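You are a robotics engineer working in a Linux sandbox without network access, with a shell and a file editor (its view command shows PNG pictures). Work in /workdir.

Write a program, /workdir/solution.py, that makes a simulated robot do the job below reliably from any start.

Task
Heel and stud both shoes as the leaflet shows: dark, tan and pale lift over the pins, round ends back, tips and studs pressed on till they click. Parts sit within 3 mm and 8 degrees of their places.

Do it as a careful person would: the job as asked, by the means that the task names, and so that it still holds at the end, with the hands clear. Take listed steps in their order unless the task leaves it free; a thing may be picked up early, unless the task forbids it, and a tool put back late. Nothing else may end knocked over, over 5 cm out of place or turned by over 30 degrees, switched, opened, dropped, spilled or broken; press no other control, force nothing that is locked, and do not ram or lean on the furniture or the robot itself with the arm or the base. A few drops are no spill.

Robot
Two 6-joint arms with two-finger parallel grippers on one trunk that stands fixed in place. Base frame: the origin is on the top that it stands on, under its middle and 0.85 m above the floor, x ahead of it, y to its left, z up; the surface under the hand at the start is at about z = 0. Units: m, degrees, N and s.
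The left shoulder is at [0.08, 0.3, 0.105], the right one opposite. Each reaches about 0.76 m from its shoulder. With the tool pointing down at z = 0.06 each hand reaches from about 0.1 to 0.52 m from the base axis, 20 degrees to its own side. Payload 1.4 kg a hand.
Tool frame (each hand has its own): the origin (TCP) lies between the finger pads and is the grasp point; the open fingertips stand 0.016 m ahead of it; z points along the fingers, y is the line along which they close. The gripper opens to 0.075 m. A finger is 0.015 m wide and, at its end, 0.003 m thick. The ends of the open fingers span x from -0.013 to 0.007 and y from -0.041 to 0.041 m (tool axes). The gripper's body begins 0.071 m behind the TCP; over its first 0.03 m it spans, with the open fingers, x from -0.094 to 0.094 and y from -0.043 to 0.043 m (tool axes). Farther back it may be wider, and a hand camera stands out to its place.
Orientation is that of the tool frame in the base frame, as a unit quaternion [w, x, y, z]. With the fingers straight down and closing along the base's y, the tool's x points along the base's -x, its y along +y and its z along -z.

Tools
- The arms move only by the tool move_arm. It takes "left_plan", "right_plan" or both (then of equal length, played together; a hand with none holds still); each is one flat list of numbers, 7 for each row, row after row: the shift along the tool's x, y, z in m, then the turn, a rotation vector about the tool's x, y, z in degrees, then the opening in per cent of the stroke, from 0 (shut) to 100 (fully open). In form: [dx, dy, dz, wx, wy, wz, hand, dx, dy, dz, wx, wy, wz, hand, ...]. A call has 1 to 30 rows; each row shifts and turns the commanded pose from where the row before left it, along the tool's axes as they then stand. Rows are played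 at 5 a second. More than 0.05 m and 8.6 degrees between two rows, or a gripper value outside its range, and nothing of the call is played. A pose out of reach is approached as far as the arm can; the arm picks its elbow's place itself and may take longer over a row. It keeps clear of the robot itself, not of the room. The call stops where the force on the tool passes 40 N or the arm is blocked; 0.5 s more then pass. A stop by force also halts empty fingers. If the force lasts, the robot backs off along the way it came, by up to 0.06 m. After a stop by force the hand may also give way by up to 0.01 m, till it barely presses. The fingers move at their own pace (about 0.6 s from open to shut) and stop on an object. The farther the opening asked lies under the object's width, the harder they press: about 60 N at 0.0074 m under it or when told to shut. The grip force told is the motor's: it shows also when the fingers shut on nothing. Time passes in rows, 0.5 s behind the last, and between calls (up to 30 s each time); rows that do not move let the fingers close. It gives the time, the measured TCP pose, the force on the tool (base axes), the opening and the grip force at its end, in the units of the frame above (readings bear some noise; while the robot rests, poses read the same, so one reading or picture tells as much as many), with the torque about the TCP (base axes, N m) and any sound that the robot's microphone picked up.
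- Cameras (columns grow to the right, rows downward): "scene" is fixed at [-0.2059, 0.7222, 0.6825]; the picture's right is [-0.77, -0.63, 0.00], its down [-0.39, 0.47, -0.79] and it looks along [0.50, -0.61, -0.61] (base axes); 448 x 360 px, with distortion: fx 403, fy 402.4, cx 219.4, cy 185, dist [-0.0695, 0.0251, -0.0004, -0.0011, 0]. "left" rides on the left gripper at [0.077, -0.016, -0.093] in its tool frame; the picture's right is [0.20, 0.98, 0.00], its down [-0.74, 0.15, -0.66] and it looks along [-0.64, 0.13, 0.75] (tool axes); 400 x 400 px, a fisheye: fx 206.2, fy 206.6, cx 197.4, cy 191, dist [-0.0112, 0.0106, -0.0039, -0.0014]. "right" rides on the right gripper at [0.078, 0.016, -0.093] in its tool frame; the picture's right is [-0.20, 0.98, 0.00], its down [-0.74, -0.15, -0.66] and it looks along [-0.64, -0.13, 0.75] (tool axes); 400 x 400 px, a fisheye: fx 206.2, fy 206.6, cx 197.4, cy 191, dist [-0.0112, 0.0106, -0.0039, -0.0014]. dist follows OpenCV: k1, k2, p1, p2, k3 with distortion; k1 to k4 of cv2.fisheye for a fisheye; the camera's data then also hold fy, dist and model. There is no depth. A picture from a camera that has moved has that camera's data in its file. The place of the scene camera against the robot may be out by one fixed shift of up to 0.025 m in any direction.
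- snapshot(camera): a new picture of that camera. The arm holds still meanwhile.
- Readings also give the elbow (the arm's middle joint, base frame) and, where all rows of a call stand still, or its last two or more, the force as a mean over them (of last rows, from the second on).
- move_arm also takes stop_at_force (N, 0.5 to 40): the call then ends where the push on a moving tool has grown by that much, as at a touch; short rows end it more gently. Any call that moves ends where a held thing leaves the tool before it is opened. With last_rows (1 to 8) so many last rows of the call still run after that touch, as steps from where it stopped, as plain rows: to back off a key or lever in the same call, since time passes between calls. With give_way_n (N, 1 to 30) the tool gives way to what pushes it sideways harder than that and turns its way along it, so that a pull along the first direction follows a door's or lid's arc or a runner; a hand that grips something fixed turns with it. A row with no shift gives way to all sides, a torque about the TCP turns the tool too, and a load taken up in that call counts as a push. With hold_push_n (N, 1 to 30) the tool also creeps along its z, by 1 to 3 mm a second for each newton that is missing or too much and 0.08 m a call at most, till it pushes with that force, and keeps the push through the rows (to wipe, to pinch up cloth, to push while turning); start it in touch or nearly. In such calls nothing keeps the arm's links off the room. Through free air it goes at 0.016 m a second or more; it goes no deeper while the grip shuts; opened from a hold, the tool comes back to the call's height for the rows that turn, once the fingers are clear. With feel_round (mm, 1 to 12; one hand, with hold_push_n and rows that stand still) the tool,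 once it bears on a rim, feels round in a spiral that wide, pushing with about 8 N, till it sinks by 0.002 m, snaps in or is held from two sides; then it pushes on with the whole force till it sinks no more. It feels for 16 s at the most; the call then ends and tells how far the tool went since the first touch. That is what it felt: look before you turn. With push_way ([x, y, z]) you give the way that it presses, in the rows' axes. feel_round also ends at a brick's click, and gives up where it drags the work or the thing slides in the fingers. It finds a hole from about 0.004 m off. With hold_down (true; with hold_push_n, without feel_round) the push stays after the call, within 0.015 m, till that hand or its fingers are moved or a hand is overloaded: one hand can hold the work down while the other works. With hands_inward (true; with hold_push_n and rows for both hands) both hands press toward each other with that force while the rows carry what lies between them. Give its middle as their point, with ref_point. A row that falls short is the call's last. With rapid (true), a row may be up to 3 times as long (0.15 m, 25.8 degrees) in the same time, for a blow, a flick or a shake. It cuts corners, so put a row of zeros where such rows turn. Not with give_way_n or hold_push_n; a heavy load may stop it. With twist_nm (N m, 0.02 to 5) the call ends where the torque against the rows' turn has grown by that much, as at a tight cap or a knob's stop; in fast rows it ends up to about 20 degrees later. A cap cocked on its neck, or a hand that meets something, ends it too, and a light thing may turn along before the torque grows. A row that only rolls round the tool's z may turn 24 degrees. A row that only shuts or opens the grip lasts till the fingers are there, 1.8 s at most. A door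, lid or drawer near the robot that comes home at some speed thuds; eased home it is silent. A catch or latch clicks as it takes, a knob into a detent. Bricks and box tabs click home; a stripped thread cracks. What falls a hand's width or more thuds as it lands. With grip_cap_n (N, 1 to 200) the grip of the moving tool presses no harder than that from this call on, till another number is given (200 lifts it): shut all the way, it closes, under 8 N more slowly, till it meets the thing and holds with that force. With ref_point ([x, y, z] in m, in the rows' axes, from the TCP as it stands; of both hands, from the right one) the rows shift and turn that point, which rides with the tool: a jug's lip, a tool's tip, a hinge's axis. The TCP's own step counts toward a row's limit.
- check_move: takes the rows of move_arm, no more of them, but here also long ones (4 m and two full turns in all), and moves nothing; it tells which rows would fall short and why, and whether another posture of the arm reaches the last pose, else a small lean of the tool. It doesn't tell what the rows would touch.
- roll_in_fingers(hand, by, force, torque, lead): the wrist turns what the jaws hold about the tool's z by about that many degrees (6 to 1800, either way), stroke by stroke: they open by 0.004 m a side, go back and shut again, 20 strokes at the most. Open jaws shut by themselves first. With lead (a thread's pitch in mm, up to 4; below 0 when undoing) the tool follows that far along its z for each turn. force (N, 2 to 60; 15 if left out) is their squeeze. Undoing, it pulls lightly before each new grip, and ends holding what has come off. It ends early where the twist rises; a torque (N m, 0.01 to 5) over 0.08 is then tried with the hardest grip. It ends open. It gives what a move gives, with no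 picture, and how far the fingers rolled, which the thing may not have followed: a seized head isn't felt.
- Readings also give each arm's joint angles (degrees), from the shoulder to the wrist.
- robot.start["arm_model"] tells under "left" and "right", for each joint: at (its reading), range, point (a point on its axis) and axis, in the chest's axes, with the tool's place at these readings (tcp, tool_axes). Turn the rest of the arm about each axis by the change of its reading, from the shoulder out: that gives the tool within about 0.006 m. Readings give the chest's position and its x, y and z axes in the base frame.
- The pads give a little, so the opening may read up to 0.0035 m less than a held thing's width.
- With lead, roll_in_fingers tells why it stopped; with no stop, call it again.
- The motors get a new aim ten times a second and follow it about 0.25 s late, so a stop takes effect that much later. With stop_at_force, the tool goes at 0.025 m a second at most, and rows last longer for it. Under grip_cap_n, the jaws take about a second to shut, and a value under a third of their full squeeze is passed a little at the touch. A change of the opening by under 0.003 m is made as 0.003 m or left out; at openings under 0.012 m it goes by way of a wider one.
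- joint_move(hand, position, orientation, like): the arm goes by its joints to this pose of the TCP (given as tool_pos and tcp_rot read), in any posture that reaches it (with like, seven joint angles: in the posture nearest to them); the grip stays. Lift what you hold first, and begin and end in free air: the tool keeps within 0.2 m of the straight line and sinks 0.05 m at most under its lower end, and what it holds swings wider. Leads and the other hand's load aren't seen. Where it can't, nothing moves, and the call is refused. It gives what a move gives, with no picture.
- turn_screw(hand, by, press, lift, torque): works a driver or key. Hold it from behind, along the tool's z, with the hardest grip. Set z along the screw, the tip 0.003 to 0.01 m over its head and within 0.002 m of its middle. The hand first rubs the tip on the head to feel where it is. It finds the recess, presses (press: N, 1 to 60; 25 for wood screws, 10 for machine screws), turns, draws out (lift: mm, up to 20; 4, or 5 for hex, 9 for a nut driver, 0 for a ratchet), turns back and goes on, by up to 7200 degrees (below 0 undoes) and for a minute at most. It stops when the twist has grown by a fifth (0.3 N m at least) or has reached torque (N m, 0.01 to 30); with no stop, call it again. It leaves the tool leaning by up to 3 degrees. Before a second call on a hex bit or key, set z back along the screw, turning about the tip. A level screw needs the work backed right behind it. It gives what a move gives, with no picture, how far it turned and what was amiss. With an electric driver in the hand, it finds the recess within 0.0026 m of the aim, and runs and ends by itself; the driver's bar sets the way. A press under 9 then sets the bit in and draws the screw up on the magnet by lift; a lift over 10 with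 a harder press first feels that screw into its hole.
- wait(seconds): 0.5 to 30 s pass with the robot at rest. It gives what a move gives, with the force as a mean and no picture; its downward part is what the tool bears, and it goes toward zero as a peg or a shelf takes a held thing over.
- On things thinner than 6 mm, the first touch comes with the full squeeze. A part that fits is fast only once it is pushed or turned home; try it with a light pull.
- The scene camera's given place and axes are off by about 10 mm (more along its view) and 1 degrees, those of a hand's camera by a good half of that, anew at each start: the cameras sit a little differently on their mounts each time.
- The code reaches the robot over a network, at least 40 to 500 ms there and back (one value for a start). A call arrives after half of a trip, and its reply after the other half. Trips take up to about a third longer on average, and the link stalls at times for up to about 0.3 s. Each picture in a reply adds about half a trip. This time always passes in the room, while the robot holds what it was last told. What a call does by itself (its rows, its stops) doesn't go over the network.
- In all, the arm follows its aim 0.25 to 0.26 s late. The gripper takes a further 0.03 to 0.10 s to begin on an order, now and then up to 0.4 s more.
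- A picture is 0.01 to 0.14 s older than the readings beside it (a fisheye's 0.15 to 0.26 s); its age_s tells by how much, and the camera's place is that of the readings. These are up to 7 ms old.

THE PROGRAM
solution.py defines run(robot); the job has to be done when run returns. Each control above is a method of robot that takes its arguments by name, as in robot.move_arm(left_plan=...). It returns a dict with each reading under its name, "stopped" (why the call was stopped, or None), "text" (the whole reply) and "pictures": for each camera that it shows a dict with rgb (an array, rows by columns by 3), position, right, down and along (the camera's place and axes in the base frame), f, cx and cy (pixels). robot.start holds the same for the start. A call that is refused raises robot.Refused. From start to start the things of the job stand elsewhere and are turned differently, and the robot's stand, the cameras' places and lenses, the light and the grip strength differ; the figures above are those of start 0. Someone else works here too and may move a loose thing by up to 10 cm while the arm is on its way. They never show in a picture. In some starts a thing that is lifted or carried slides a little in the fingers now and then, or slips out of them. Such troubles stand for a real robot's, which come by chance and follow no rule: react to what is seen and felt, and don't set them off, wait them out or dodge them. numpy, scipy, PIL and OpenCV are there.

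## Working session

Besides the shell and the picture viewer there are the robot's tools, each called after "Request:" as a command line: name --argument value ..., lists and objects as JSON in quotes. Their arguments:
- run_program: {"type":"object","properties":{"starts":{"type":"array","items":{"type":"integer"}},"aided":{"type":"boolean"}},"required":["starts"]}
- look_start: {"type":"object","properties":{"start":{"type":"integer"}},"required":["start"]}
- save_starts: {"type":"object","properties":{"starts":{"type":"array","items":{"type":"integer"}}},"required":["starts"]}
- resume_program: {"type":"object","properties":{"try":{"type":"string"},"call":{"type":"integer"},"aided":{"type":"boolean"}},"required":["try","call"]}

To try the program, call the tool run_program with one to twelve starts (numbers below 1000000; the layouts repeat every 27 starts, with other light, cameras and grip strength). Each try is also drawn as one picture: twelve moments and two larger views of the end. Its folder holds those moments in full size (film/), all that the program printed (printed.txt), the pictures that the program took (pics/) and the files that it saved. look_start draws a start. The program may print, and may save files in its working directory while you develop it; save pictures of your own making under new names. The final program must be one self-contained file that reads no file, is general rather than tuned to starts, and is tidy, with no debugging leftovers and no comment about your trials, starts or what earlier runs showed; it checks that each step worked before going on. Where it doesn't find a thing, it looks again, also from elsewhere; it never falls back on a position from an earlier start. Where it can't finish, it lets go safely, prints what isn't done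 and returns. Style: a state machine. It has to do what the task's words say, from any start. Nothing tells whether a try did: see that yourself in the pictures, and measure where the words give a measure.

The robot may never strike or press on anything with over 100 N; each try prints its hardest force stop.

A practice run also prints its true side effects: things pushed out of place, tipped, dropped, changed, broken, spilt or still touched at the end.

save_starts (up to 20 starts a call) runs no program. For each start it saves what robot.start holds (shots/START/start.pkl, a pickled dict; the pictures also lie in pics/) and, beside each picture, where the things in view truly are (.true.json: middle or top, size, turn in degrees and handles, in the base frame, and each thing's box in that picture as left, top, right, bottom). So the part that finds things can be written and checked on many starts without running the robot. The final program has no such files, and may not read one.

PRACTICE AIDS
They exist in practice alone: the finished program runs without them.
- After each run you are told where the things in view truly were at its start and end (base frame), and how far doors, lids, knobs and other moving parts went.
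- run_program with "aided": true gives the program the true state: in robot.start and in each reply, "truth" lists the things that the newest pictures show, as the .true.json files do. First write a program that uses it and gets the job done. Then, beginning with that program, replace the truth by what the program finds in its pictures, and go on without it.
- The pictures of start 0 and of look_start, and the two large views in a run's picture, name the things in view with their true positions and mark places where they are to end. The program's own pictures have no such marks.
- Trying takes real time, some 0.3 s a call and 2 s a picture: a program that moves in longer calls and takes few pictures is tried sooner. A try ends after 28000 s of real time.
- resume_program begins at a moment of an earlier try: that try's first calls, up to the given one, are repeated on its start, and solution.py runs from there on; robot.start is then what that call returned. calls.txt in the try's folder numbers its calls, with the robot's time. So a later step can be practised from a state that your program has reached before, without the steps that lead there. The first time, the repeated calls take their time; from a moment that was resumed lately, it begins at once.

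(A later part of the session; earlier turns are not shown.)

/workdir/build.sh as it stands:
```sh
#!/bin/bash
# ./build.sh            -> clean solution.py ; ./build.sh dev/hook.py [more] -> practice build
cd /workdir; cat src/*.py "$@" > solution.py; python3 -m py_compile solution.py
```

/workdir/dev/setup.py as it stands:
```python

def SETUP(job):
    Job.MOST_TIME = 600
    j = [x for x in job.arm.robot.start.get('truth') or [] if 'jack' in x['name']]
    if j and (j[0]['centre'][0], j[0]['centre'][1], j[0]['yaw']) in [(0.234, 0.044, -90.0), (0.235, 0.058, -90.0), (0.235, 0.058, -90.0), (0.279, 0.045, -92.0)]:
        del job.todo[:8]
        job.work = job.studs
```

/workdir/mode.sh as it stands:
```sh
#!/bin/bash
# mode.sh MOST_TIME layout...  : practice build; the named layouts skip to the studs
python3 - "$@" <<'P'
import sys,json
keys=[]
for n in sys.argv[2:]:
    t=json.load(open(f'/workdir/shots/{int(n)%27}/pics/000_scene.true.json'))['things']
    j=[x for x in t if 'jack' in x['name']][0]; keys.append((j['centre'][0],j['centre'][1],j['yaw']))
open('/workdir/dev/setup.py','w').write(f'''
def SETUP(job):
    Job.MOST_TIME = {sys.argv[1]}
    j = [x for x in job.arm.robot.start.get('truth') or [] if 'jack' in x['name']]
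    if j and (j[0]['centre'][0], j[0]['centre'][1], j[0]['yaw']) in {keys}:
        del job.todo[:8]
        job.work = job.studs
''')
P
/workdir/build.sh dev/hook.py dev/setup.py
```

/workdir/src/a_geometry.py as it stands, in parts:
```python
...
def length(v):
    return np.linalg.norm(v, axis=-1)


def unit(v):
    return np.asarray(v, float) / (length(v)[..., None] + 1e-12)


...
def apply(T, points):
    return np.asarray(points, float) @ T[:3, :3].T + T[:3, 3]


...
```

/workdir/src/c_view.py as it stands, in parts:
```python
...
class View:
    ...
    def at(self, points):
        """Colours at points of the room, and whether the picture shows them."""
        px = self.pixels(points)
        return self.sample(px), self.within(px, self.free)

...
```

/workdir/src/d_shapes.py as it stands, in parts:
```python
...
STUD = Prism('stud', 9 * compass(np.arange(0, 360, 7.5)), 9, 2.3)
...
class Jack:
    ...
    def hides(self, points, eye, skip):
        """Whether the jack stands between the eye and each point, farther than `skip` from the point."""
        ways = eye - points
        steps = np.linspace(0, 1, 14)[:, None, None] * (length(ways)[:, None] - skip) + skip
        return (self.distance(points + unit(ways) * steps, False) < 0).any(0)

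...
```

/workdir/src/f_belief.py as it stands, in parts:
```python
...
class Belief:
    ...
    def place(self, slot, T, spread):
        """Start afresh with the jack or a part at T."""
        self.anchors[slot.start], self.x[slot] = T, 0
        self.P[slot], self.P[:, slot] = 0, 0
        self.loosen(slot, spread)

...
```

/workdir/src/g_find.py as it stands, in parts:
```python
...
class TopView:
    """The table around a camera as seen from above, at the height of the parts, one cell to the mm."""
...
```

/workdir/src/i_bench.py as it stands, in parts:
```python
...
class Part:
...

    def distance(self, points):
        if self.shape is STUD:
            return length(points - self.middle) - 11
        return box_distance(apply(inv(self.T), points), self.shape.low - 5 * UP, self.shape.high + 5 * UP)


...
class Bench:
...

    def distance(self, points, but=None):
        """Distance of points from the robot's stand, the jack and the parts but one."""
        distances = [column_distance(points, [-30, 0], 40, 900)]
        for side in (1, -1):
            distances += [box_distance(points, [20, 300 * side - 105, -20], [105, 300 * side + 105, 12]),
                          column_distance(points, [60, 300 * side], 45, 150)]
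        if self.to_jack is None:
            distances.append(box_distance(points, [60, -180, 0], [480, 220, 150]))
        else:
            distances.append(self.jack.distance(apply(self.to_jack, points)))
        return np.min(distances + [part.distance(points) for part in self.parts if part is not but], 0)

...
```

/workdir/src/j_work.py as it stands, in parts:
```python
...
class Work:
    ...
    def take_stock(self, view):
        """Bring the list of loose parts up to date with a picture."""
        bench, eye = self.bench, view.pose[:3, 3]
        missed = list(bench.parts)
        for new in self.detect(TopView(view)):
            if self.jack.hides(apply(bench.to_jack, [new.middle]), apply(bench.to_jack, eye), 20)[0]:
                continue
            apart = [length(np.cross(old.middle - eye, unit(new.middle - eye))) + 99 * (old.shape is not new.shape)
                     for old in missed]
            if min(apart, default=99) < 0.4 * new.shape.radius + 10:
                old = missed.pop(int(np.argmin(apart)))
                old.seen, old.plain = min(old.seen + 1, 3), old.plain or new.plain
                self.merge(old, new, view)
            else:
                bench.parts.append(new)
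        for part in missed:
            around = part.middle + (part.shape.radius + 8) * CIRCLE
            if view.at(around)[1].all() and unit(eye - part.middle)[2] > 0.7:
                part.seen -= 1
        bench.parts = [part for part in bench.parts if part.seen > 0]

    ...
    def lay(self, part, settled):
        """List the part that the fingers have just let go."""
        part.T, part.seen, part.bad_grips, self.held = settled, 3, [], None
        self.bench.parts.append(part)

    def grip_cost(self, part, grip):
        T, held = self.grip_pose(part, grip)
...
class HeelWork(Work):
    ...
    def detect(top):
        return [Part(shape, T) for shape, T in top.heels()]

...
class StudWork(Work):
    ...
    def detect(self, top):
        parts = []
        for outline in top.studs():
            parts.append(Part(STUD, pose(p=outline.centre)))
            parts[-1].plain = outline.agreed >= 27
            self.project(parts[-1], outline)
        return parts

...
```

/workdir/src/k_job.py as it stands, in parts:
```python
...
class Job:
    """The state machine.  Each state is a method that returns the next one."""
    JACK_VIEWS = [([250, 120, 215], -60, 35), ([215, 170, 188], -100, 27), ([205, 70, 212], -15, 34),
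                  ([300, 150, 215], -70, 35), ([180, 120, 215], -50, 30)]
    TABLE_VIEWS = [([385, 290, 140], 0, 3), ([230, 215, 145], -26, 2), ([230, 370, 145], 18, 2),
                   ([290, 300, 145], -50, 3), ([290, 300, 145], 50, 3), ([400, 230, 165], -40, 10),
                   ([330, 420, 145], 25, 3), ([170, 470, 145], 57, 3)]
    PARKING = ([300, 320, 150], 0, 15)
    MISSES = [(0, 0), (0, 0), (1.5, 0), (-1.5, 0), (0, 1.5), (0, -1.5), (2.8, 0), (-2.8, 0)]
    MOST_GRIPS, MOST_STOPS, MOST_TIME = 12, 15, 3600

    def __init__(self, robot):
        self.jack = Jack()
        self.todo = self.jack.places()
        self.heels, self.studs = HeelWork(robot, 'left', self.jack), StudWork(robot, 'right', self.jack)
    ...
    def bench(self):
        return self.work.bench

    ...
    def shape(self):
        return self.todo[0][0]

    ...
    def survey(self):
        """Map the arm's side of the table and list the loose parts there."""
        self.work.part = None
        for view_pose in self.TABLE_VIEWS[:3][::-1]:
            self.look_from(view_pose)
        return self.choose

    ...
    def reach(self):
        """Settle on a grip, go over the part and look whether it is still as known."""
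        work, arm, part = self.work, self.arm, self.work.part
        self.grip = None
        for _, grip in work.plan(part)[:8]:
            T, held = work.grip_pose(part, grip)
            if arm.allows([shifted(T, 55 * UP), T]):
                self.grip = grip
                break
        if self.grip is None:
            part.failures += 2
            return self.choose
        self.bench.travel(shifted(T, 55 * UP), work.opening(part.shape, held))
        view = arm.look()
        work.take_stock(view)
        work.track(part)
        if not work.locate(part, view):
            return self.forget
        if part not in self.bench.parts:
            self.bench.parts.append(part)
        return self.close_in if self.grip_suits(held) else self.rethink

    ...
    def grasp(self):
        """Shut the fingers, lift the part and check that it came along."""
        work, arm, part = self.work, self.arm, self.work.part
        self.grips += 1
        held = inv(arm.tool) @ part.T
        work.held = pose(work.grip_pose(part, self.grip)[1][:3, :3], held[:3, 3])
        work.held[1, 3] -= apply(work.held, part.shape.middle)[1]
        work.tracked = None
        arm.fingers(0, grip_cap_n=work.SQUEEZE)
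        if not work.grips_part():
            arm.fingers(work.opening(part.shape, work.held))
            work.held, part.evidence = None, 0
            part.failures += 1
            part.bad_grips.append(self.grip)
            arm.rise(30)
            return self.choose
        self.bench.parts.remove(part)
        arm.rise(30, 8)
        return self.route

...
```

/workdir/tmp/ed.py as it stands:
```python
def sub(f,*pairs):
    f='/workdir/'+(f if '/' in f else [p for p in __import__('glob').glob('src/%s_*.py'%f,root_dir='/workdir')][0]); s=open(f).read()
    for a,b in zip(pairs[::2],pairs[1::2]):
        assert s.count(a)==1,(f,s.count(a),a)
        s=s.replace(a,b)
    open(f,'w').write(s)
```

```bash
cd /workdir && cat src/g_find.py dev/hook.py
```

```text
# ---------------------------------------------------------------------------- finding things in a picture

def in_camera(view, T, spread):
    """A pose in the room and its spread there, as a pose and a covariance in the camera's frame."""
    turn = np.kron(np.eye(2), view.pose[:3, :3])
    return inv(view.pose) @ T, turn.T @ np.diag(np.square(spread)) @ turn


def placings(view, shape, poses, shifts, width):
    """The poses, each shifted to where the shape's edges show best, the best first."""
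    scored = []
    for T in poses:
        points, _, normals = marks(view, shape, inv(view.pose) @ T, view.free)
        if len(points) >= 8:
            few = slice(None, None, len(points) // 50 + 1)
            px = view.project(points[few] + (shifts @ view.pose[:3, :3])[:, None])
            score = edge_score(view, shape, px, normals[few], width)
            scored.append((score.max(), shifted(T, shifts[score.argmax()])))
    return [T for _, T in sorted(scored, key=lambda pair: -pair[0])]


def square(half, pace):
    ticks = np.arange(-half, half + 1, pace)
    return level_grid(ticks, ticks, 0).reshape(-1, 3)


def heel_kinds(view, T):
    """The kinds of lift or tip that the top face of a part at T looks like."""
    face = np.vstack([f * TIP.rim for f in (0.85, 0.7)] + [np.outer(np.arange(-15, 16, 3), Y)]) + 5 * UP
    colours, seen = view.at(apply(T, face))
    if seen.mean() < 0.5:
        return []
    red, green, blue = typical = np.median(colours[seen], 0)
    if np.percentile(length(colours[seen] - typical), 85) > 0.12 * length(typical) + 0.13 * view.light:
        return []
    if red > 2.15 * blue:
        return [TAN]
    if green > 0.62 * view.light:
        return [PALE] * int(red > 1.25 * blue)
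    return [DARK] * int(red > 1.14 * green) + [TIP] * int(0.85 * green < red < 1.3 * green)


def bores_show(view, shape, T):
    for bore in shape.bores:
        middle = bore.mean(0)
        inside, seen = view.at(apply(T, np.vstack([middle, middle + 1.7 * CIRCLE])))
        around = view.at(apply(T, middle + 8 * CIRCLE))[0]
        if seen.all() and inside.sum(1).min() > 0.87 * np.percentile(around.sum(1), 15):
            return False
    return True


class TopView:
    """The table around a camera as seen from above, at the height of the parts, one cell to the mm."""

    def __init__(self, view):
        self.view = view
        eye, ticks = view.pose[:3, 3], np.arange(-270, 271)
        self.points = level_grid(eye[0] + ticks, eye[1] + ticks, 14)
        self.colour, self.seen = view.at(self.points)
        self.seen &= unit(eye - self.points)[..., 2] > 0.45

    def heels(self):
        """Shapes and poses of the lifts and tips, from their pairs of holes or as dark patches."""
        view, grey = self.view, self.colour.mean(2)
        hollow = 1 - grey / np.maximum(morph(grey, cv2.MORPH_CLOSE, 13), 1)
        holes = peaks(hollow * (depth_in(self.seen) > 7), 0.17, 8)
        guesses = [((holes[a] + holes[b]) / 2, bearing(holes[a] - holes[b]) + np.array([0, 180]))
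                   for a, b in sorted(cKDTree(holes).query_pairs(26.5)) if length(holes[a] - holes[b]) > 19.5]
        dark = depth_in(morph(self.seen & (self.colour[..., 2] < 0.5 * view.light), cv2.MORPH_CLOSE, 9))
        guesses += [(cell, np.arange(0, 360, 15)) for cell in peaks(dark, 16, 30) if dark[tuple(cell)] < 40]
        found = []
        for cell, yaws in guesses:
            centre = self.points[0, 0] + [*cell, -5]
            if all(length(centre - T[:3, 3]) > 25 for _, T in found):
                fits = [fit for shape in heel_kinds(view, pose(0.8 * np.eye(3), centre + UP))
                        for fit in self.heel_fits(shape, centre, yaws)]
                if fits:
                    fit = max(fits, key=lambda fit: fit.count * (2 - 1 / fit.share))
                    found.append((fit.shape, view.pose @ fit.Z))
        return found

    def heel_fits(self, shape, centre, yaws):
        view, tried = self.view, []
        for T in placings(view, shape, [pose(rot(UP * yaw), centre) for yaw in yaws], square(6, 2), 1.5):
            if all(angle(T[:3, 0], other) > 50 for other in tried):
                tried.append(T[:3, 0])
                fit = Sighting(view, shape, *in_camera(view, T, [4, 4, 6, 5, 5, 7]))
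                T = view.pose @ fit.Z
                if (fit.share > 0.75 and fit.count > 28 and -6 < T[2, 3] < 26 and shape in heel_kinds(view, T)
                        and bores_show(view, shape, T)):
                    yield fit

    def studs(self):
        """Outlines of the black patches that have a stud's size and stand out from the ground."""
        light = self.view.light
        neutral = self.colour[..., 1] - self.colour[..., 0] < 0.06 * light
        black = np.clip((0.55 - tint(self.colour) / light) / 0.15, 0, 1) * neutral * self.seen
        black = morph(black.astype(np.float32), cv2.MORPH_CLOSE, 7)
        found = []
        for cell in peaks(cv2.GaussianBlur(black, (0, 0), 3.5) - cv2.GaussianBlur(black, (0, 0), 10), 0.27, 12):
            point = self.points[tuple(cell)]
            colours, seen = self.view.at(point + 18 * CIRCLE)
            if seen.sum() >= 9 and (seen & (tint(colours) > 0.7 * light)).sum() >= 5:
                outline = Outline(self.view, self.view.pose, point)
                if outline.round and all(length(outline.centre - other.centre) > 10 for other in found):
                    found.append(outline)
        return found


class Outline:
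    """A stud's silhouette in one picture, and how well it suits each way that the stem may point.

    The picture is laid, in mm, on a plane that faces the camera and goes through the guessed centre.
    """
    RISE = np.linspace(-1, 1, 900)
    AXES = compass(137.508 * np.arange(900)) * np.sqrt(1 - RISE ** 2)[:, None] + np.outer(RISE, UP)
    SPOKES = compass(np.arange(0, 360, 10))[:, :2]
    FACE = level_grid(np.arange(-9, 10), np.arange(-9, 10), 0).reshape(-1, 3)[:, :2]

    def __init__(self, view, camera, centre, reach=3, free=None):
        self.view, self.camera = view, camera
        self.free = view.free if free is None else free
        self.face(centre)
        shifts = square(reach, 1)[:, :2]
        rings = [np.nan_to_num(np.clip(self.shade(shifts[:, None] + r * self.SPOKES), 0.35, 0.7), nan=0.5).mean(1)
                 for r in (3, 6, 13)]
        self.face(centre + shifts[(2 * rings[2] - rings[1] - rings[0] - 0.002 * length(shifts)).argmax()] @ self.plane)
        rim = self.rim()
        self.agreed = 0
        if len(rim) >= 10:
            self.fit(rim)
        self.round = self.agreed >= 19 and self.agreed > 0.68 * len(rim)

    def face(self, centre):
        self.centre, self.eye = centre, self.camera[:3, 3]
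        self.toward = unit(self.eye - centre)
        across = unit(np.cross(self.camera[:3, 1], self.toward))
        self.plane = np.array([across, np.cross(self.toward, across)])

    def shade(self, places):
        """Tint at places of the plane as a share of the light; not a number where the view is blocked."""
        px = self.view.project(apply(inv(self.camera), self.centre + places @ self.plane))
        return np.where(self.view.within(px, self.free), tint(self.view.sample(px)) / self.view.light, np.nan)

    def rim(self):
        radii = np.arange(0.5, 15, 0.25)
        shade = self.shade(self.SPOKES[:, None] * radii[:, None])
        step = np.nan_to_num((shade[:, 11:] - shade[:, 5:-6]) * (shade[:, :-11] < 0.55))
        radii = radii[8:-3]
        peak = (step >= np.roll(step, 1, 1)) & (step >= np.roll(step, -1, 1))
        i, k = np.arange(len(step)), np.clip((np.minimum(step, 0.35) * (radii + 4) * peak).argmax(1), 1, len(radii) - 2)
        a, b, c = step[i, k - 1], step[i, k], step[i, k + 1]
        found = (b > 0.08) & (a > 0) & (c > 0) & peak[i, k]
        return (self.SPOKES * (radii[k] + 0.125 * (a - c) / np.minimum(a - 2 * b + c, -1e-6))[:, None])[found]

    def fit(self, rim):
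        lean = self.AXES @ self.plane.T
        along = np.abs(lean @ self.SPOKES.T)
        support = 8.4 * np.sqrt(np.maximum(1 - along ** 2, 0)) + 3.9 * along + 0.35

        def beyond(points):
            return (points - state[:, None, :2]) @ self.SPOKES.T - support[:, None]

        state = np.zeros((len(self.AXES), 3))
        for scale in (2.0, 1.0, 0.5, 0.4):
            excess = beyond(rim)
            J = np.dstack([self.SPOKES[excess.argmax(2)], np.ones(excess.shape[:2])])
            error = excess.max(2) - state[:, 2:]
            weighted = (J / (1 + (error[..., None] / scale) ** 2)).transpose(0, 2, 1)
            prior = np.diag([0.01, 0.01, 2])
            state += np.linalg.solve(weighted @ J + prior, weighted @ error[..., None] - prior @ state[..., None])[..., 0]
        error = beyond(rim).max(2) - state[:, 2:]
        self.agreed, self.swell = (np.abs(error) < 0.5).sum(1).max(), state[:, 2]
        self.centres = self.centre + state[:, :2] @ self.plane
        shade = self.shade(self.FACE)
        inside = (beyond(self.FACE).max(2) < -1.3) & np.isfinite(shade)
        bright = np.nan_to_num(np.clip((shade - np.nanpercentile(shade, 35) - 0.17) / 0.15, 0, 1))
        places = self.FACE - state[:, None, :2]
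        height = np.clip((places @ lean[..., None])[..., 0] / (length(lean)[:, None] ** 2 + 1e-6), 4.5, 11.5)
        stem = np.clip(3.3 - length(places - height[..., None] * lean[:, None]), 0, 1) * (self.AXES @ self.toward > 0)[:, None]
        self.cost = (np.log1p(np.minimum((error / 0.35) ** 2, 8)).sum(1) + (self.swell / 0.4) ** 2
                     + (inside * (0.6 * bright * (1 - stem) + 0.2 * stem * (1 - bright))).sum(1))

    @classmethod
    def weights(cls, cost):
        """Weights of the axes around the best one."""
        near = cls.AXES @ cls.AXES[cost.argmin()] > np.cos(28 * RAD)
        weights = np.exp((cost.min() - cost) / 2) * near
        return weights / weights.sum()

    def information(self, weights):
        """The centre that this picture gives for weighted axes, with the inverse of its covariance."""
        centre = weights @ self.centres
        distance = length(self.eye - centre)
        along, noise = np.outer(self.toward, self.toward), 0.25 + (36 - self.agreed) / 50
        centre = centre + self.toward * distance * (weights @ self.swell) / 9.5
        return centre, (np.eye(3) - along) / noise ** 2 + along / (distance ** 2 / 2000) ** 2


def stud_pose(centre, stem):
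    """The pose of a stud whose stem points this way."""
    swing = np.cross(-UP, stem)
    return pose(rot(unit(swing + 1e-9 * X) * angle(-UP, stem)), centre)


# ======== practice hook
import pickle, time, traceback
np.set_printoptions(precision=1, suppress=True, linewidth=220)
LOG, OUT = [], open('verbose.txt', 'w')
def note(*a): print(*a, file=OUT, flush=True)
def strip(r):
    if not isinstance(r, dict): return r
    r = dict(r)
    if r.get('pictures'): r['pictures'] = {k: dict(p, rgb=cv2.imencode('.png', np.asarray(p['rgb']))[1]) for k, p in r['pictures'].items()}
    return r
class Recorder:
    def __init__(s, robot): s.robot, s.start, s.Refused = robot, robot.start, robot.Refused; LOG.append(('start', {}, strip(robot.start))); s.truth = robot.start.get('truth') or []; s.clock = 0
    def __getattr__(s, name):
        def call(**kw):
            try: r = getattr(s.robot, name)(**kw)
            except s.robot.Refused as ex: LOG.append((name, kw, str(ex))); note('   REFUSED', name, ex); raise
            LOG.append((name, kw, strip(r))); s.truth = r.get('truth') or s.truth; s.clock = r.get('clock', s.clock)
            if r.get('stopped'): note('   STOPPED', name, r['stopped'])
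            if r.get('heard'): note('   HEARD', r['heard'], 'call', len(LOG) - 1)
            return r
        return call
def wrap(cls, name, after, before=None):
    f = getattr(cls, name)
    def g(s, *a, **k):
        pre = before(s, *a, **k) if before else None
        r = f(s, *a, **k); after(s, r, pre, *a, **k); return r
    g.__name__ = name; setattr(cls, name, g)
def hook(robot):
    TJ = [x for x in robot.truth if 'jack' in x['name']]
    J = pose(rot(UP * (TJ[0]['yaw'] + 90)), [TJ[0]['centre'][0] * 1000, TJ[0]['centre'][1] * 1000, 0]) if TJ else None
    def true(w, shape, T):
        if J is None: return ''
        G = w.belief.thing(Belief.JACK) @ inv(J); c = apply(T, shape.middle - 3.5 * UP * (shape is STUD))
        xs = [x for x in robot.truth if shape.name.split()[0] in x['name']]
        if not xs: return 'no truth'
        x = min(xs, key=lambda x: length(apply(G, np.array(x['centre']) * 1000) - c)); e = c - apply(G, np.array(x['centre']) * 1000)
        return '| err %s tilt %.0f/%d' % (e, angle(T[:3, 2], UP), x['tilt']) + ('' if shape is STUD else ' dyaw %.0f' % wrapped(bearing(T[:3, 0]) - bearing(G[:3, 0]) - x['yaw'] - 90))
    F = []
    wrap(Sighting, '__init__', lambda s, r, p, *a, **k: F.append('%.2f/%d/h%d/s%.1f' % (s.share, s.count, s.holes, s.surprise)))
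    wrap(Outline, '__init__', lambda s, r, p, *a, **k: F.append('o%d' % s.agreed))
    clear = lambda *a, **k: F.clear()
    wrap(Work, 'see_jack', lambda s, r, p, v: note('   jack', r, *F, '#%d' % (len(LOG) - 1), *([] if s.held is None else ['held at', (inv(s.target) @ s.arm.tool @ s.held)[:3, 3], true(s, s.part.shape, s.arm.tool @ s.held)])), clear)
    wrap(Work, 'find_jack', lambda s, r, p, v: note('   find_jack', r, *F, s.belief.thing(Belief.JACK)[:3, 3]), clear)
    wrap(Work, 'take_stock', lambda s, r, p, v: note('   stock #%d' % (len(LOG) - 1), *['%s(%.0f,%.0f|%.0f)x%d' % (q.shape.name[:2], *q.middle[:2], angle(q.T[:3, 2], UP) if q.shape is STUD else bearing(q.T[:3, 0]), q.seen) for q in s.bench.parts]))
    wrap(Work, 'plan', lambda s, r, p, part, thorough=True: thorough and note('   plan', part.shape.name, part.middle, ['%.0f:%.0f/%.0f' % (c, *g) for c, g in r[:3]]))
    wrap(Work, 'ways_down', lambda s, r, p, part, held: s.held is not None and note('   ways', ['%.0f:%s t%.0f' % (c, T[:3, 3], angle(S[:3, 2], UP)) for c, T, S in r[:2]]))
    for W in (HeelWork, StudWork):
        wrap(W, 'locate', lambda s, r, p, part, v: note('   locate', r, *F, '#%d' % (len(LOG) - 1), part.middle, 'off', (s.arm.tool - s.grip_pose(part, JOB.grip)[0])[:3, 3], true(s, part.shape, part.T)), clear)
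        wrap(W, 'measure', lambda s, r, p, v: note('   measure', r, *F, '#%d' % (len(LOG) - 1), 'open %.1f' % s.arm.opening, s.held[:3, 3], 'slant %.0f' % StudWork.slant(s.held)), clear)
        wrap(W, 'thread', lambda s, r, p, miss: note('   thread', r, miss, (inv(s.target) @ s.arm.tool @ s.held)[:3, 3], true(s, s.part.shape, s.arm.tool @ s.held)))
        wrap(W, 'in_place', lambda s, r, p, v: note('   in_place', r, *F, '#%d' % (len(LOG) - 1), true(s, s.part.shape, s.target)), clear)
    wrap(StudWork, 'settle', lambda s, r, p, part: note('   settle %.1f -> %.1f board %.0f' % (p, part.T[2, 3], s.bench.ground.beside(part.middle)[0])), lambda s, part: part.T[2, 3])
    wrap(Arm, 'wobble', lambda s, r, p, *a: note('   wobble', a[1:], (s.tool - p)[:3, 3]), lambda s, *a: s.tool)
    wrap(Arm, 'press', lambda s, r, p, *a: note('   press', a[1:], difference(s.tool, p), LOG[-2][2].get(s.side + '_force')), lambda s, *a: s.tool)
    for name in 'calibrate survey search choose reach rethink forget close_in grasp route turn carry fit seat verify tap advance lose recover give_up'.split():
        wrap(Job, name, lambda *a: None, lambda s, name=name: note('%s t=%.0f call=%d todo=%d' % (name.upper(), robot.clock, len(LOG) - 1, len(s.todo))) or STATES.append(name))
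STATES = []
def run(robot):
    global JOB
    robot = Recorder(robot); t = time.time(); hook(robot); JOB = Job(robot)
    try: SETUP(JOB) if 'SETUP' in globals() else None; JOB.run()
    except Exception: print(traceback.format_exc()[-900:]); note(traceback.format_exc())
    finally:
        pickle.dump(LOG, open('log.pkl', 'wb'))
        print('real %.0f robot %.0f cpu %.0f' % (time.time() - t, robot.clock, time.process_time()), {k: STATES.count(k) for k in 'search rethink forget grasp turn fit tap lose recover'.split() if k in STATES})
```

```bash
cd /workdir/tmp && cat > e.py <<'E'
from ed import sub
sub('j', '''        missed = list(bench.parts)
        for new in self.detect(TopView(view)):
            if self.jack.hides(apply(bench.to_jack, [new.middle]), apply(bench.to_jack, eye), 20)[0]:
                continue
''', '''        missed = list(bench.parts)
        for new in self.detect(TopView(view)):
            if (self.jack.hides(apply(bench.to_jack, [new.middle]), apply(bench.to_jack, eye), 20)[0]
                    or any(new.overlaps(other) for other in bench.parts if other not in missed)):
                continue
''', '''            if view.at(around)[1].all() and unit(eye - part.middle)[2] > 0.7:
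                part.seen -= 1
''', '''            if any(part.overlaps(other) for other in bench.parts if other not in missed):
                part.seen = 0
            elif view.at(around)[1].all() and unit(eye - part.middle)[2] > 0.7:
                part.seen -= 1
''', '''        self.bench.parts.append(part)

    def grip_cost''', '''        self.bench.enter(part)

    def grip_cost''')
sub('i', '''    def distance(self, points):
        if self.shape is STUD:''', '''    def overlaps(self, other):
        return length((self.middle - other.middle)[:2]) < self.shape.radius

    def distance(self, points):
        if self.shape is STUD:''', '''    def distance(self, points, but=None):''', '''    def strike(self, part):
        """Take a part off the list, and with it any entry for the same place."""
        self.parts = [other for other in self.parts if not part.overlaps(other)]

    def enter(self, part):
        self.strike(part)
        self.parts.append(part)

    def distance(self, points, but=None):''')
sub('k', '''        if part not in self.bench.parts:
            self.bench.parts.append(part)
''', '''        self.bench.enter(part)
''', '''        self.bench.parts.remove(part)
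''', '''        self.bench.strike(part)
''', '''    TABLE_VIEWS = [([385, 290, 140], 0, 3), ([230, 215, 145], -26, 2), ([230, 370, 145], 18, 2),
                   ([290, 300, 145], -50, 3), ([290, 300, 145], 50, 3), ([400, 230, 165], -40, 10),
''', '''    TABLE_VIEWS = [([385, 290, 140], 0, 3), ([290, 300, 145], 50, 3), ([230, 370, 145], 18, 2),
                   ([230, 215, 145], -26, 2), ([290, 300, 145], -50, 3), ([400, 230, 165], -40, 10),
''', '''self.TABLE_VIEWS[:3][::-1]''', '''self.TABLE_VIEWS[3::-1]''')
E
python3 e.py; cd ..; grep -n "radius" src/d_shapes.py; cat tmp/dry.py; cat seq.py | head -50
```

```text
51:        self.radius = length(outline - self.middle).max()
80:def heel_shape(name, radius, height, bores=(-11.5, 11.5)):
82:    arc = compass(np.linspace(90, 270, 25)) * radius
83:    return Prism(name, np.vstack([arc, [[28, -radius, 0], [28, radius, 0]]]) - 0.2 * X, height, 4.0, bores)
# kinematic dry run with the start pictures
import pickle,json,sys,numpy as np,os,importlib.util
os.chdir('/workdir/tmp'); sp=importlib.util.spec_from_file_location('sol','/workdir/solution.py'); S=importlib.util.module_from_spec(sp); sp.loader.exec_module(S)
from scipy.spatial.transform import Rotation
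st=sys.argv[1]
class R:
    class Refused(Exception): pass
    def __init__(s):
        s.start=pickle.load(open(f'/workdir/shots/{st}/start.pkl','rb')); s.start['truth']=[x for x in json.load(open(f'/workdir/shots/{st}/pics/000_scene.true.json'))['things']+json.load(open(f'/workdir/shots/{st}/pics/000_right.true.json'))['things'] if 'yaw' in x]
        s.T={k:S.pose(Rotation.from_quat(np.roll(s.start[k+'_tcp_rot'],-1)).as_matrix(),np.array(s.start[k+'_tool_pos'])*1000) for k in('left','right')}; s.t=0; s.o={'left':.075,'right':.075}
    def rep(s):
        r={'stopped':None,'clock':s.t}
        for k,T in s.T.items(): r[k+'_tool_pos']=T[:3,3]/1000; r[k+'_tcp_rot']=np.roll(Rotation.from_matrix(T[:3,:3]).as_quat(),1); r[k+'_opening']=s.o[k]
        return r
    def move_arm(s,**kw):
        for k in s.T:
            for row in np.reshape(kw.get(k+'_plan',[]),(-1,7)):
                assert np.linalg.norm(row[:3])<.05 and np.linalg.norm(row[3:6])<8.6
                s.T[k]=s.T[k]@S.pose(S.rot(row[3:6]),row[:3]*1000); s.t+=.2; s.o[k]=row[6]*.00075
        s.t+=.7; return s.rep()
    def joint_move(s,**kw): s.t+=1; return s.rep()
    def snapshot(s,camera):
        p=dict(s.start['pictures'][camera]); C=s.T[camera]@S.Chain(camera).camera; p.update(position=C[:3,3]/1000,right=C[:3,0],down=C[:3,1],along=C[:3,2],rgb=p['rgb']*0+100); return {'pictures':{camera:p}}
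S.run(R())
import sys,re
# one line per place: the states passed
for d in sys.argv[1:]:
    print('==',d); line=''; t0=0
    for l in open(f'runs/{d}/verbose.txt'):
        m=re.match(r'([A-Z_]+) t=(\d+) call=(\d+) todo=(\d+)',l)
        if m:
            s=m[1].lower()
            if s in('choose','close_in','route','verify','carry'): continue
            if s=='advance':
                print('%2d %3ds'%(17-int(m[4]),int(m[2])-t0),line); line=''; t0=int(m[2]); continue
            line+={'reach':'r%s'%m[3],'grasp':'g','fit':'f','seat':'s','search':'?'}.get(s,s.upper() if s in('lose','recover','forget','tap','rethink','give_up') else s)+' '
        elif 'STOPPED' in l: line+='[STOP] '
        elif 'thud' in l: line+='[thud] '
    print('   ',line[:300])
```

```bash
cd /workdir && ./mode.sh 1500 && python3 tmp/dry.py 0 2>&1 | tail -5; cat dev/setup.py
```

```text
Not done: dark lift on the left shoe, dark lift on the right shoe, tan lift on the left shoe, tan lift on the right shoe, pale lift on the left shoe, pale lift on the right shoe, tip on the left shoe, tip on the right shoe, stud on the left shoe, stud on the left shoe, stud on the left shoe, stud on the left shoe, stud on the right shoe, stud on the right shoe, stud on the right shoe, stud on the right shoe
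real 1 robot 24 cpu 1 {}

def SETUP(job):
    Job.MOST_TIME = 1500
    j = [x for x in job.arm.robot.start.get('truth') or [] if 'jack' in x['name']]
    if j and (j[0]['centre'][0], j[0]['centre'][1], j[0]['yaw']) in []:
        del job.todo[:8]
        job.work = job.studs
```

```bash
cd /workdir && ./mode.sh 900 6
```

```text
(no output)
```

Request:
run_program --starts '[4,6]' --aided true

```text
start 4: the program ran to its end; ended at 910 s after 522 calls; force stops 0; side effects: none; picture: runs/022_start4/film.png
truly, at the start (base frame, m): shoe jack middle [0.231, 0.053, 0.07], turned -91.0 degrees; dark heel lift middle [0.175, 0.343, 0.011], turned 165.0 degrees; tan heel lift middle [0.311, 0.363, 0.013], turned -90.0 degrees; pale heel lift middle [0.402, 0.34, 0.013], turned -5.0 degrees; dark heel lift middle [0.31, 0.268, 0.013], turned -90.0 degrees; tan heel lift middle [0.394, 0.268, 0.013], turned -90.0 degrees; pale heel lift middle [0.228, 0.268, 0.013], turned -90.0 degrees; rubber heel tip middle [0.19, 0.462, 0.013], turned 92.0 degrees; sole stud middle [0.152, -0.229, 0.008], turned 28.0 degrees; sole stud middle [0.183, -0.293, 0.016], turned 20.0 degrees; sole stud middle [0.358, -0.199, 0.008], turned -30.0 degrees; rubber heel tip middle [0.357, 0.458, 0.013], turned -90.0 degrees; sole stud middle [0.277, -0.152, 0.009], turned -177.0 degrees; sole stud middle [0.169, -0.157, 0.008], turned -168.0 degrees; sole stud middle [0.313, -0.252, 0.015], turned -12.0 degrees; sole stud middle [0.257, -0.303, 0.017], turned -94.0 degrees
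truly, at the end (base frame, m): shoe jack middle [0.231, 0.053, 0.07], turned -91.0 degrees; dark heel lift middle [0.14, -0.046, 0.11], turned -91.0 degrees; tan heel lift middle [0.141, -0.046, 0.12], turned -91.0 degrees; dark heel lift middle [0.144, 0.154, 0.11], turned -92.0 degrees; tan heel lift middle [0.145, 0.154, 0.12], turned -91.0 degrees; pale heel lift middle [0.143, -0.046, 0.13], turned -91.0 degrees; sole stud middle [0.183, -0.209, 0.017], turned -98.0 degrees; sole stud middle [0.152, -0.229, 0.008], turned 28.0 degrees; sole stud middle [0.257, 0.173, 0.137], turned 145.0 degrees; sole stud middle [0.278, 0.229, 0.017], turned -65.0 degrees; rubber heel tip middle [0.144, -0.046, 0.14], turned -91.0 degrees; sole stud middle [0.277, -0.152, 0.009], turned -177.0 degrees; sole stud middle [0.299, 0.169, 0.137], turned 158.0 degrees; sole stud middle [0.299, 0.133, 0.137], turned 53.0 degrees; sole stud middle [0.383, -0.305, 0.007], turned 86.0 degrees; stud board middle [0.255, -0.272, 0.009], turned -90.0 degrees
truly, parts that move: eyelet press ram slides from 0 (shut) to 22 (open) mm: -0 at the start, -0 to -0 on the way, -0 at the end; label printer power switch turns from -7 (shut) to 7 (open) degrees: -7 at the start, -7 to -7 on the way, -7 at the end; parcel scale tare button slides from 0 (shut) to 2 (open) mm: -0 at the start, -0 to -0 on the way, -0 at the end
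Not confirmed: stud on the left shoe
Not done: stud on the left shoe, stud on the right shoe, stud on the right shoe, stud on the right shoe, stud on the right shoe
real 1176 robot 910 cpu 60 {'grasp': 18, 'turn': 6, 'fit': 13, 'lose': 1, 'recover': 1}

start 6: the program ran to its end; ended at 877 s after 579 calls; force stops 4, the hardest at 48 N; side effects: none; picture: runs/022_start6/film.png
truly, at the start (base frame, m): shoe jack middle [0.279, 0.045, 0.07], turned -92.0 degrees; dark heel lift middle [0.239, 0.28, 0.013], turned -144.0 degrees; tan heel lift middle [0.36, 0.363, 0.013], turned -90.0 degrees; pale heel lift middle [0.445, 0.363, 0.013], turned -90.0 degrees; dark heel lift middle [0.359, 0.268, 0.013], turned -90.0 degrees; tan heel lift middle [0.444, 0.268, 0.013], turned -90.0 degrees; pale heel lift middle [0.235, 0.471, 0.013], turned 140.0 degrees; rubber heel tip middle [0.317, 0.458, 0.013], turned -90.0 degrees; sole stud middle [0.211, -0.235, 0.009], turned -91.0 degrees; sole stud middle [0.27, -0.247, 0.02], turned -90.0 degrees; sole stud middle [0.301, -0.278, 0.016], turned 89.0 degrees; sole stud middle [0.408, -0.373, 0.008], turned 126.0 degrees; rubber heel tip middle [0.415, 0.453, 0.013], turned 4.0 degrees; sole stud middle [0.315, -0.41, 0.008], turned 153.0 degrees; sole stud middle [0.396, -0.322, 0.008], turned 62.0 degrees; sole stud middle [0.357, -0.405, 0.008], turned 21.0 degrees
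truly, at the end (base frame, m): shoe jack middle [0.279, 0.045, 0.07], turned -92.0 degrees; dark heel lift middle [0.239, 0.28, 0.013], turned -144.0 degrees; tan heel lift middle [0.36, 0.363, 0.013], turned -90.0 degrees; pale heel lift middle [0.445, 0.363, 0.013], turned -90.0 degrees; dark heel lift middle [0.359, 0.268, 0.013], turned -90.0 degrees; tan heel lift middle [0.444, 0.268, 0.013], turned -90.0 degrees; pale heel lift middle [0.235, 0.471, 0.013], turned 140.0 degrees; rubber heel tip middle [0.317, 0.458, 0.013], turned -90.0 degrees; sole stud middle [0.341, -0.04, 0.137], turned -146.0 degrees; sole stud middle [0.3, -0.035, 0.137], turned -145.0 degrees; rubber heel tip middle [0.415, 0.453, 0.013], turned 4.0 degrees; sole stud middle [0.315, -0.41, 0.008], turned 153.0 degrees; sole stud middle [0.34, -0.076, 0.137], turned 102.0 degrees; heel board middle [0.36, 0.363, 0.004], turned -90.0 degrees; stud board middle [0.304, -0.272, 0.009], turned -90.0 degrees; eyelet press ram middle [0.37, -0.48, 0.109], slid to 0.0 (shut 0.0, open 0.022)
truly, parts that move: eyelet press ram slides from 0 (shut) to 22 (open) mm: -0 at the start, -0 to -0 on the way, 0 at the end; label printer power switch turns from -7 (shut) to 7 (open) degrees: -7 at the start, -7 to -7 on the way, -7 at the end; parcel scale tare button slides from 0 (shut) to 2 (open) mm: -0 at the start, -0 to -0 on the way, -0 at the end; label printer print button slides from 0 (shut) to 2 (open) mm: -0 at the start, -0 to -0 on the way, -0 at the end; eyelet press lever turns from 0 (shut) to 50 (open) degrees: 11.6 at the start, -0 to 11.6 on the way, 11.6 at the end
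Not done: stud on the right shoe
real 1034 robot 876 cpu 110 {'search': 33, 'rethink': 4, 'grasp': 18, 'turn': 5, 'fit': 7, 'tap': 3, 'lose': 1, 'recover': 15}
```

```bash
cd /workdir && python3 seq.py 022_start4 022_start6; cat lg.sh; grep -n "STOPPED\|REFUSED" runs/022_start6/verbose.txt | head -30
```

```text
== 022_start4
 1  77s calibrate survey r19 g f s 
 2  83s r45 g turn r65 g f s 
 3  42s r91 g f s 
 4  43s r117 g f s 
 5  43s r143 g f s 
 6  75s r169 g turn r189 g f s 
 7  52s r215 g f s 
 8  76s r245 g turn r268 g f s 
 9 168s calibrate survey r316 g f [STOP] [thud] RECOVER LOSE survey r350 g f s 
10  54s r381 g f s 
11 156s r410 g f turn r445 g turn r468 g f s 
    r500 g turn GIVE_UP 
== 022_start6
 9  76s calibrate survey r22 g f s 
10  48s r48 g f s [STOP] 
11  60s r80 g f s TAP 
12  40s r120 g f s [STOP] 
13 185s r146 RETHINK r150 g turn r169 RETHINK r174 g turn r195 RETHINK r208 g turn r227 g f s TAP 
14  95s r265 g turn r284 g turn r307 g f s 
15  56s r338 g f s TAP 
    r377 g [STOP] RECOVER LOSE survey r407 g r422 g r437 g r452 RETHINK r456 g r471 g ? ? ? [STOP] RECOVER ? ? [STOP] RECOVER [STOP] RECOVER ? ? ? ? ? ? ? ? ? ? ? ? ? ? ? ? ? ? [STOP] RECOVER ? [STOP] RECOVER ? [thud] RECOVER ? RECOVER ? RECOVER ? RECOVER ? [STOP] RECOVER ? RECOVER ? RECOVER ? RECOVER ?
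#!/bin/bash
# lg.sh run from to : compact log between calls
awk -v a=$2 -v b=$3 '/^[A-Z_]+ t=/{split($3,c,"=");n=c[2]+0} n>=a&&n<=b' runs/$1/verbose.txt | grep -v "stock\|^CHOOSE\|^CLOSE_IN\|^ROUTE" | sed -E 's/ +/ /g; s/\[ /[/g; s/ todo=[0-9]+//; s/\(the readings.*//; s/; the commanded.*//' | cut -c1-${4:-150}
66:   STOPPED move_arm stopped in row 4 (right hand): the arm was blocked (hand on something outside); the commanded pose is now the measured one
131:   STOPPED move_arm stopped in row 4 (right hand): the arm was blocked (hand on something outside); the commanded pose is now the measured one
360:   STOPPED move_arm stopped in row 1 (right hand): the force on the tool passed its limit at 43 N (the readings are from after the stop); the commanded pose is now the measured one
442:   STOPPED move_arm stopped in row 8 (right hand): the arm was blocked (forearm on something outside); the commanded pose is now the measured one
449:   STOPPED move_arm stopped in row 4 (right hand): the arm was blocked (forearm on something outside); the commanded pose is now the measured one
451:   STOPPED move_arm stopped in row 4 (right hand): the arm was blocked; the commanded pose is now the measured one
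503:   STOPPED move_arm stopped in row 15 (right hand): the force on the tool passed its limit at 48 N (the readings are from after the stop); the commanded pose is now the measured one
507:   STOPPED move_arm stopped in row 9 (right hand): the force on the tool passed its limit at 40 N (the readings are from after the stop); the commanded pose is now the measured one
524:   STOPPED move_arm stopped in row 5 (right hand): the force on the tool passed its limit at 47 N (the readings are from after the stop); the commanded pose is now the measured one
```

```bash
cd /workdir && ./lg.sh 022_start4 316 349 190; echo ......; ./lg.sh 022_start4 410 446 190 | head -70
```

```text
REACH t=537 call=316
 plan stud [370.1 -201.3 11.5] ['0:24/35', '0:12/35', '0:36/35']
 locate True o36 #320 [369.8 -203.1 10.4] off [0.5 5.1 56.5] | err [-1.8 2. -1.1] tilt 0/0
 locate True o36 #322 [369.7 -202.9 11.4] off [-0.6 -1.5 16.6] | err [-2.5 2.1 -0.1] tilt 0/0
 settle 11.4 -> 11.5 board 28
 locate True o34 #324 [369.7 -202.9 11.5] off [-0.8 -0.8 -0.1] | err [-2.6 2.1 0. ] tilt 0/0
GRASP t=553 call=324
 measure True o15 #327 open 15.5 [2.9 0.2 14.3] slant 33
CARRY t=558 call=327
 measure True o16 #330 open 15.5 [2.6 0.3 14.3] slant 32
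 jack True 0.65/13/h4/s1.1 #330 held at [-3.6 4.3 21.7] | err [-0. -1. -0.5] tilt 17/14
FIT t=564 call=330
 measure True o15 #332 open 15.5 [2.5 0.5 14.4] slant 32
 jack True 0.74/17/h4/s0.5 #332 held at [-0. 1.8 13.4] | err [-0.5 -0.8 -0.8] tilt 15/12
 STOPPED move_arm stopped in row 13 (right hand): the held thing left the tool
 HEARD thud call 334
RECOVER t=574 call=334
LOSE t=575 call=335
VERIFY t=578 call=337
 jack True 0.82/23/h4/s0.7 #338
 in_place False o0 #338 | err [131.9 326.3 128.6] tilt 0/0
SURVEY t=578 call=338
......
ADVANCE t=713 call=410
REACH t=713 call=410
 plan stud [328.6 -253.5 17.4] ['8:338/5', '15:374/5']
 locate True o35 #414 [327.8 -253.8 17.4] off [-0.2 -0.3 53.2] | err [-2. 3.9 -0.2] tilt 42/41
 locate True o34 #416 [327.5 -253.5 19. ] off [-1.2 -0.4 15.7] | err [-2.4 4.2 1.4] tilt 42/41
 settle 19.0 -> 17.4 board -18
 locate True o34 #418 [328.2 -253.8 17.5] off [-2.1 -0.9 3. ] | err [-1.6 3.6 -0.1] tilt 42/41
 locate True o34 #420 [328.2 -253.7 17.5] off [-2.4 -0.7 3.3] | err [-1.6 3.7 -0.1] tilt 42/41
 locate True o34 #422 [328.2 -253.7 17.5] off [-2.4 -0.7 3.3] | err [-1.6 3.7 -0.1] tilt 42/41
GRASP t=734 call=422
 measure True o8 #425 open 14.7 [-0.6 0. 16.7] slant 46
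CARRY t=738 call=425
 measure True o0 #428 open 14.7 [-0.6 0. 16.7] slant 46
 jack True 0.93/28/h2/s0.7 #428 held at [0.7 2. 17.9] | err [-1.7 -3. -6.4] tilt 6/5
FIT t=745 call=428
 measure True o0 #430 open 14.7 [-0.6 0. 16.7] slant 46
 jack True 0.94/29/h2/s1.3 #430 held at [1.5 2.1 9.7] | err [-0.9 -2.9 -6.6] tilt 6/5
 measure True o11 #434 open 14.7 [1.8 -2.3 16.9] slant 49
 jack True 0.97/31/h1/s3.1 #434 held at [-4.4 -11.1 -1.9] | err [-0.2 -6.4 -8.3] tilt 1/4
 thread False (0, 0) [-4.4 -11.1 -1.9] | err [-0.2 -6.4 -8.3] tilt 1/4
 measure True o0 #437 open 14.7 [1.8 -2.3 16.9] slant 49
TURN t=762 call=437
 ways ['2:[399. -187.9 26.4] t42', '3:[398.2 -188.6 26.4] t42']
 measure True o0 #441 open 14.7 [1.8 -2.3 16.9] slant 49
 locate True o36 #445 [403. -187.5 11.9] off [-6.9 -2.7 28.4] | err [-3.2 1.4 2.3] tilt 42/41
REACH t=775 call=445
 plan stud [403. -187.5 11.9] ['8:10/5', '8:46/5']
 locate True o36 #449 [403.2 -185.9 11. ] off [-1.4 -5.5 55.3] | err [-2.8 3.2 1.4] tilt 42/41
```

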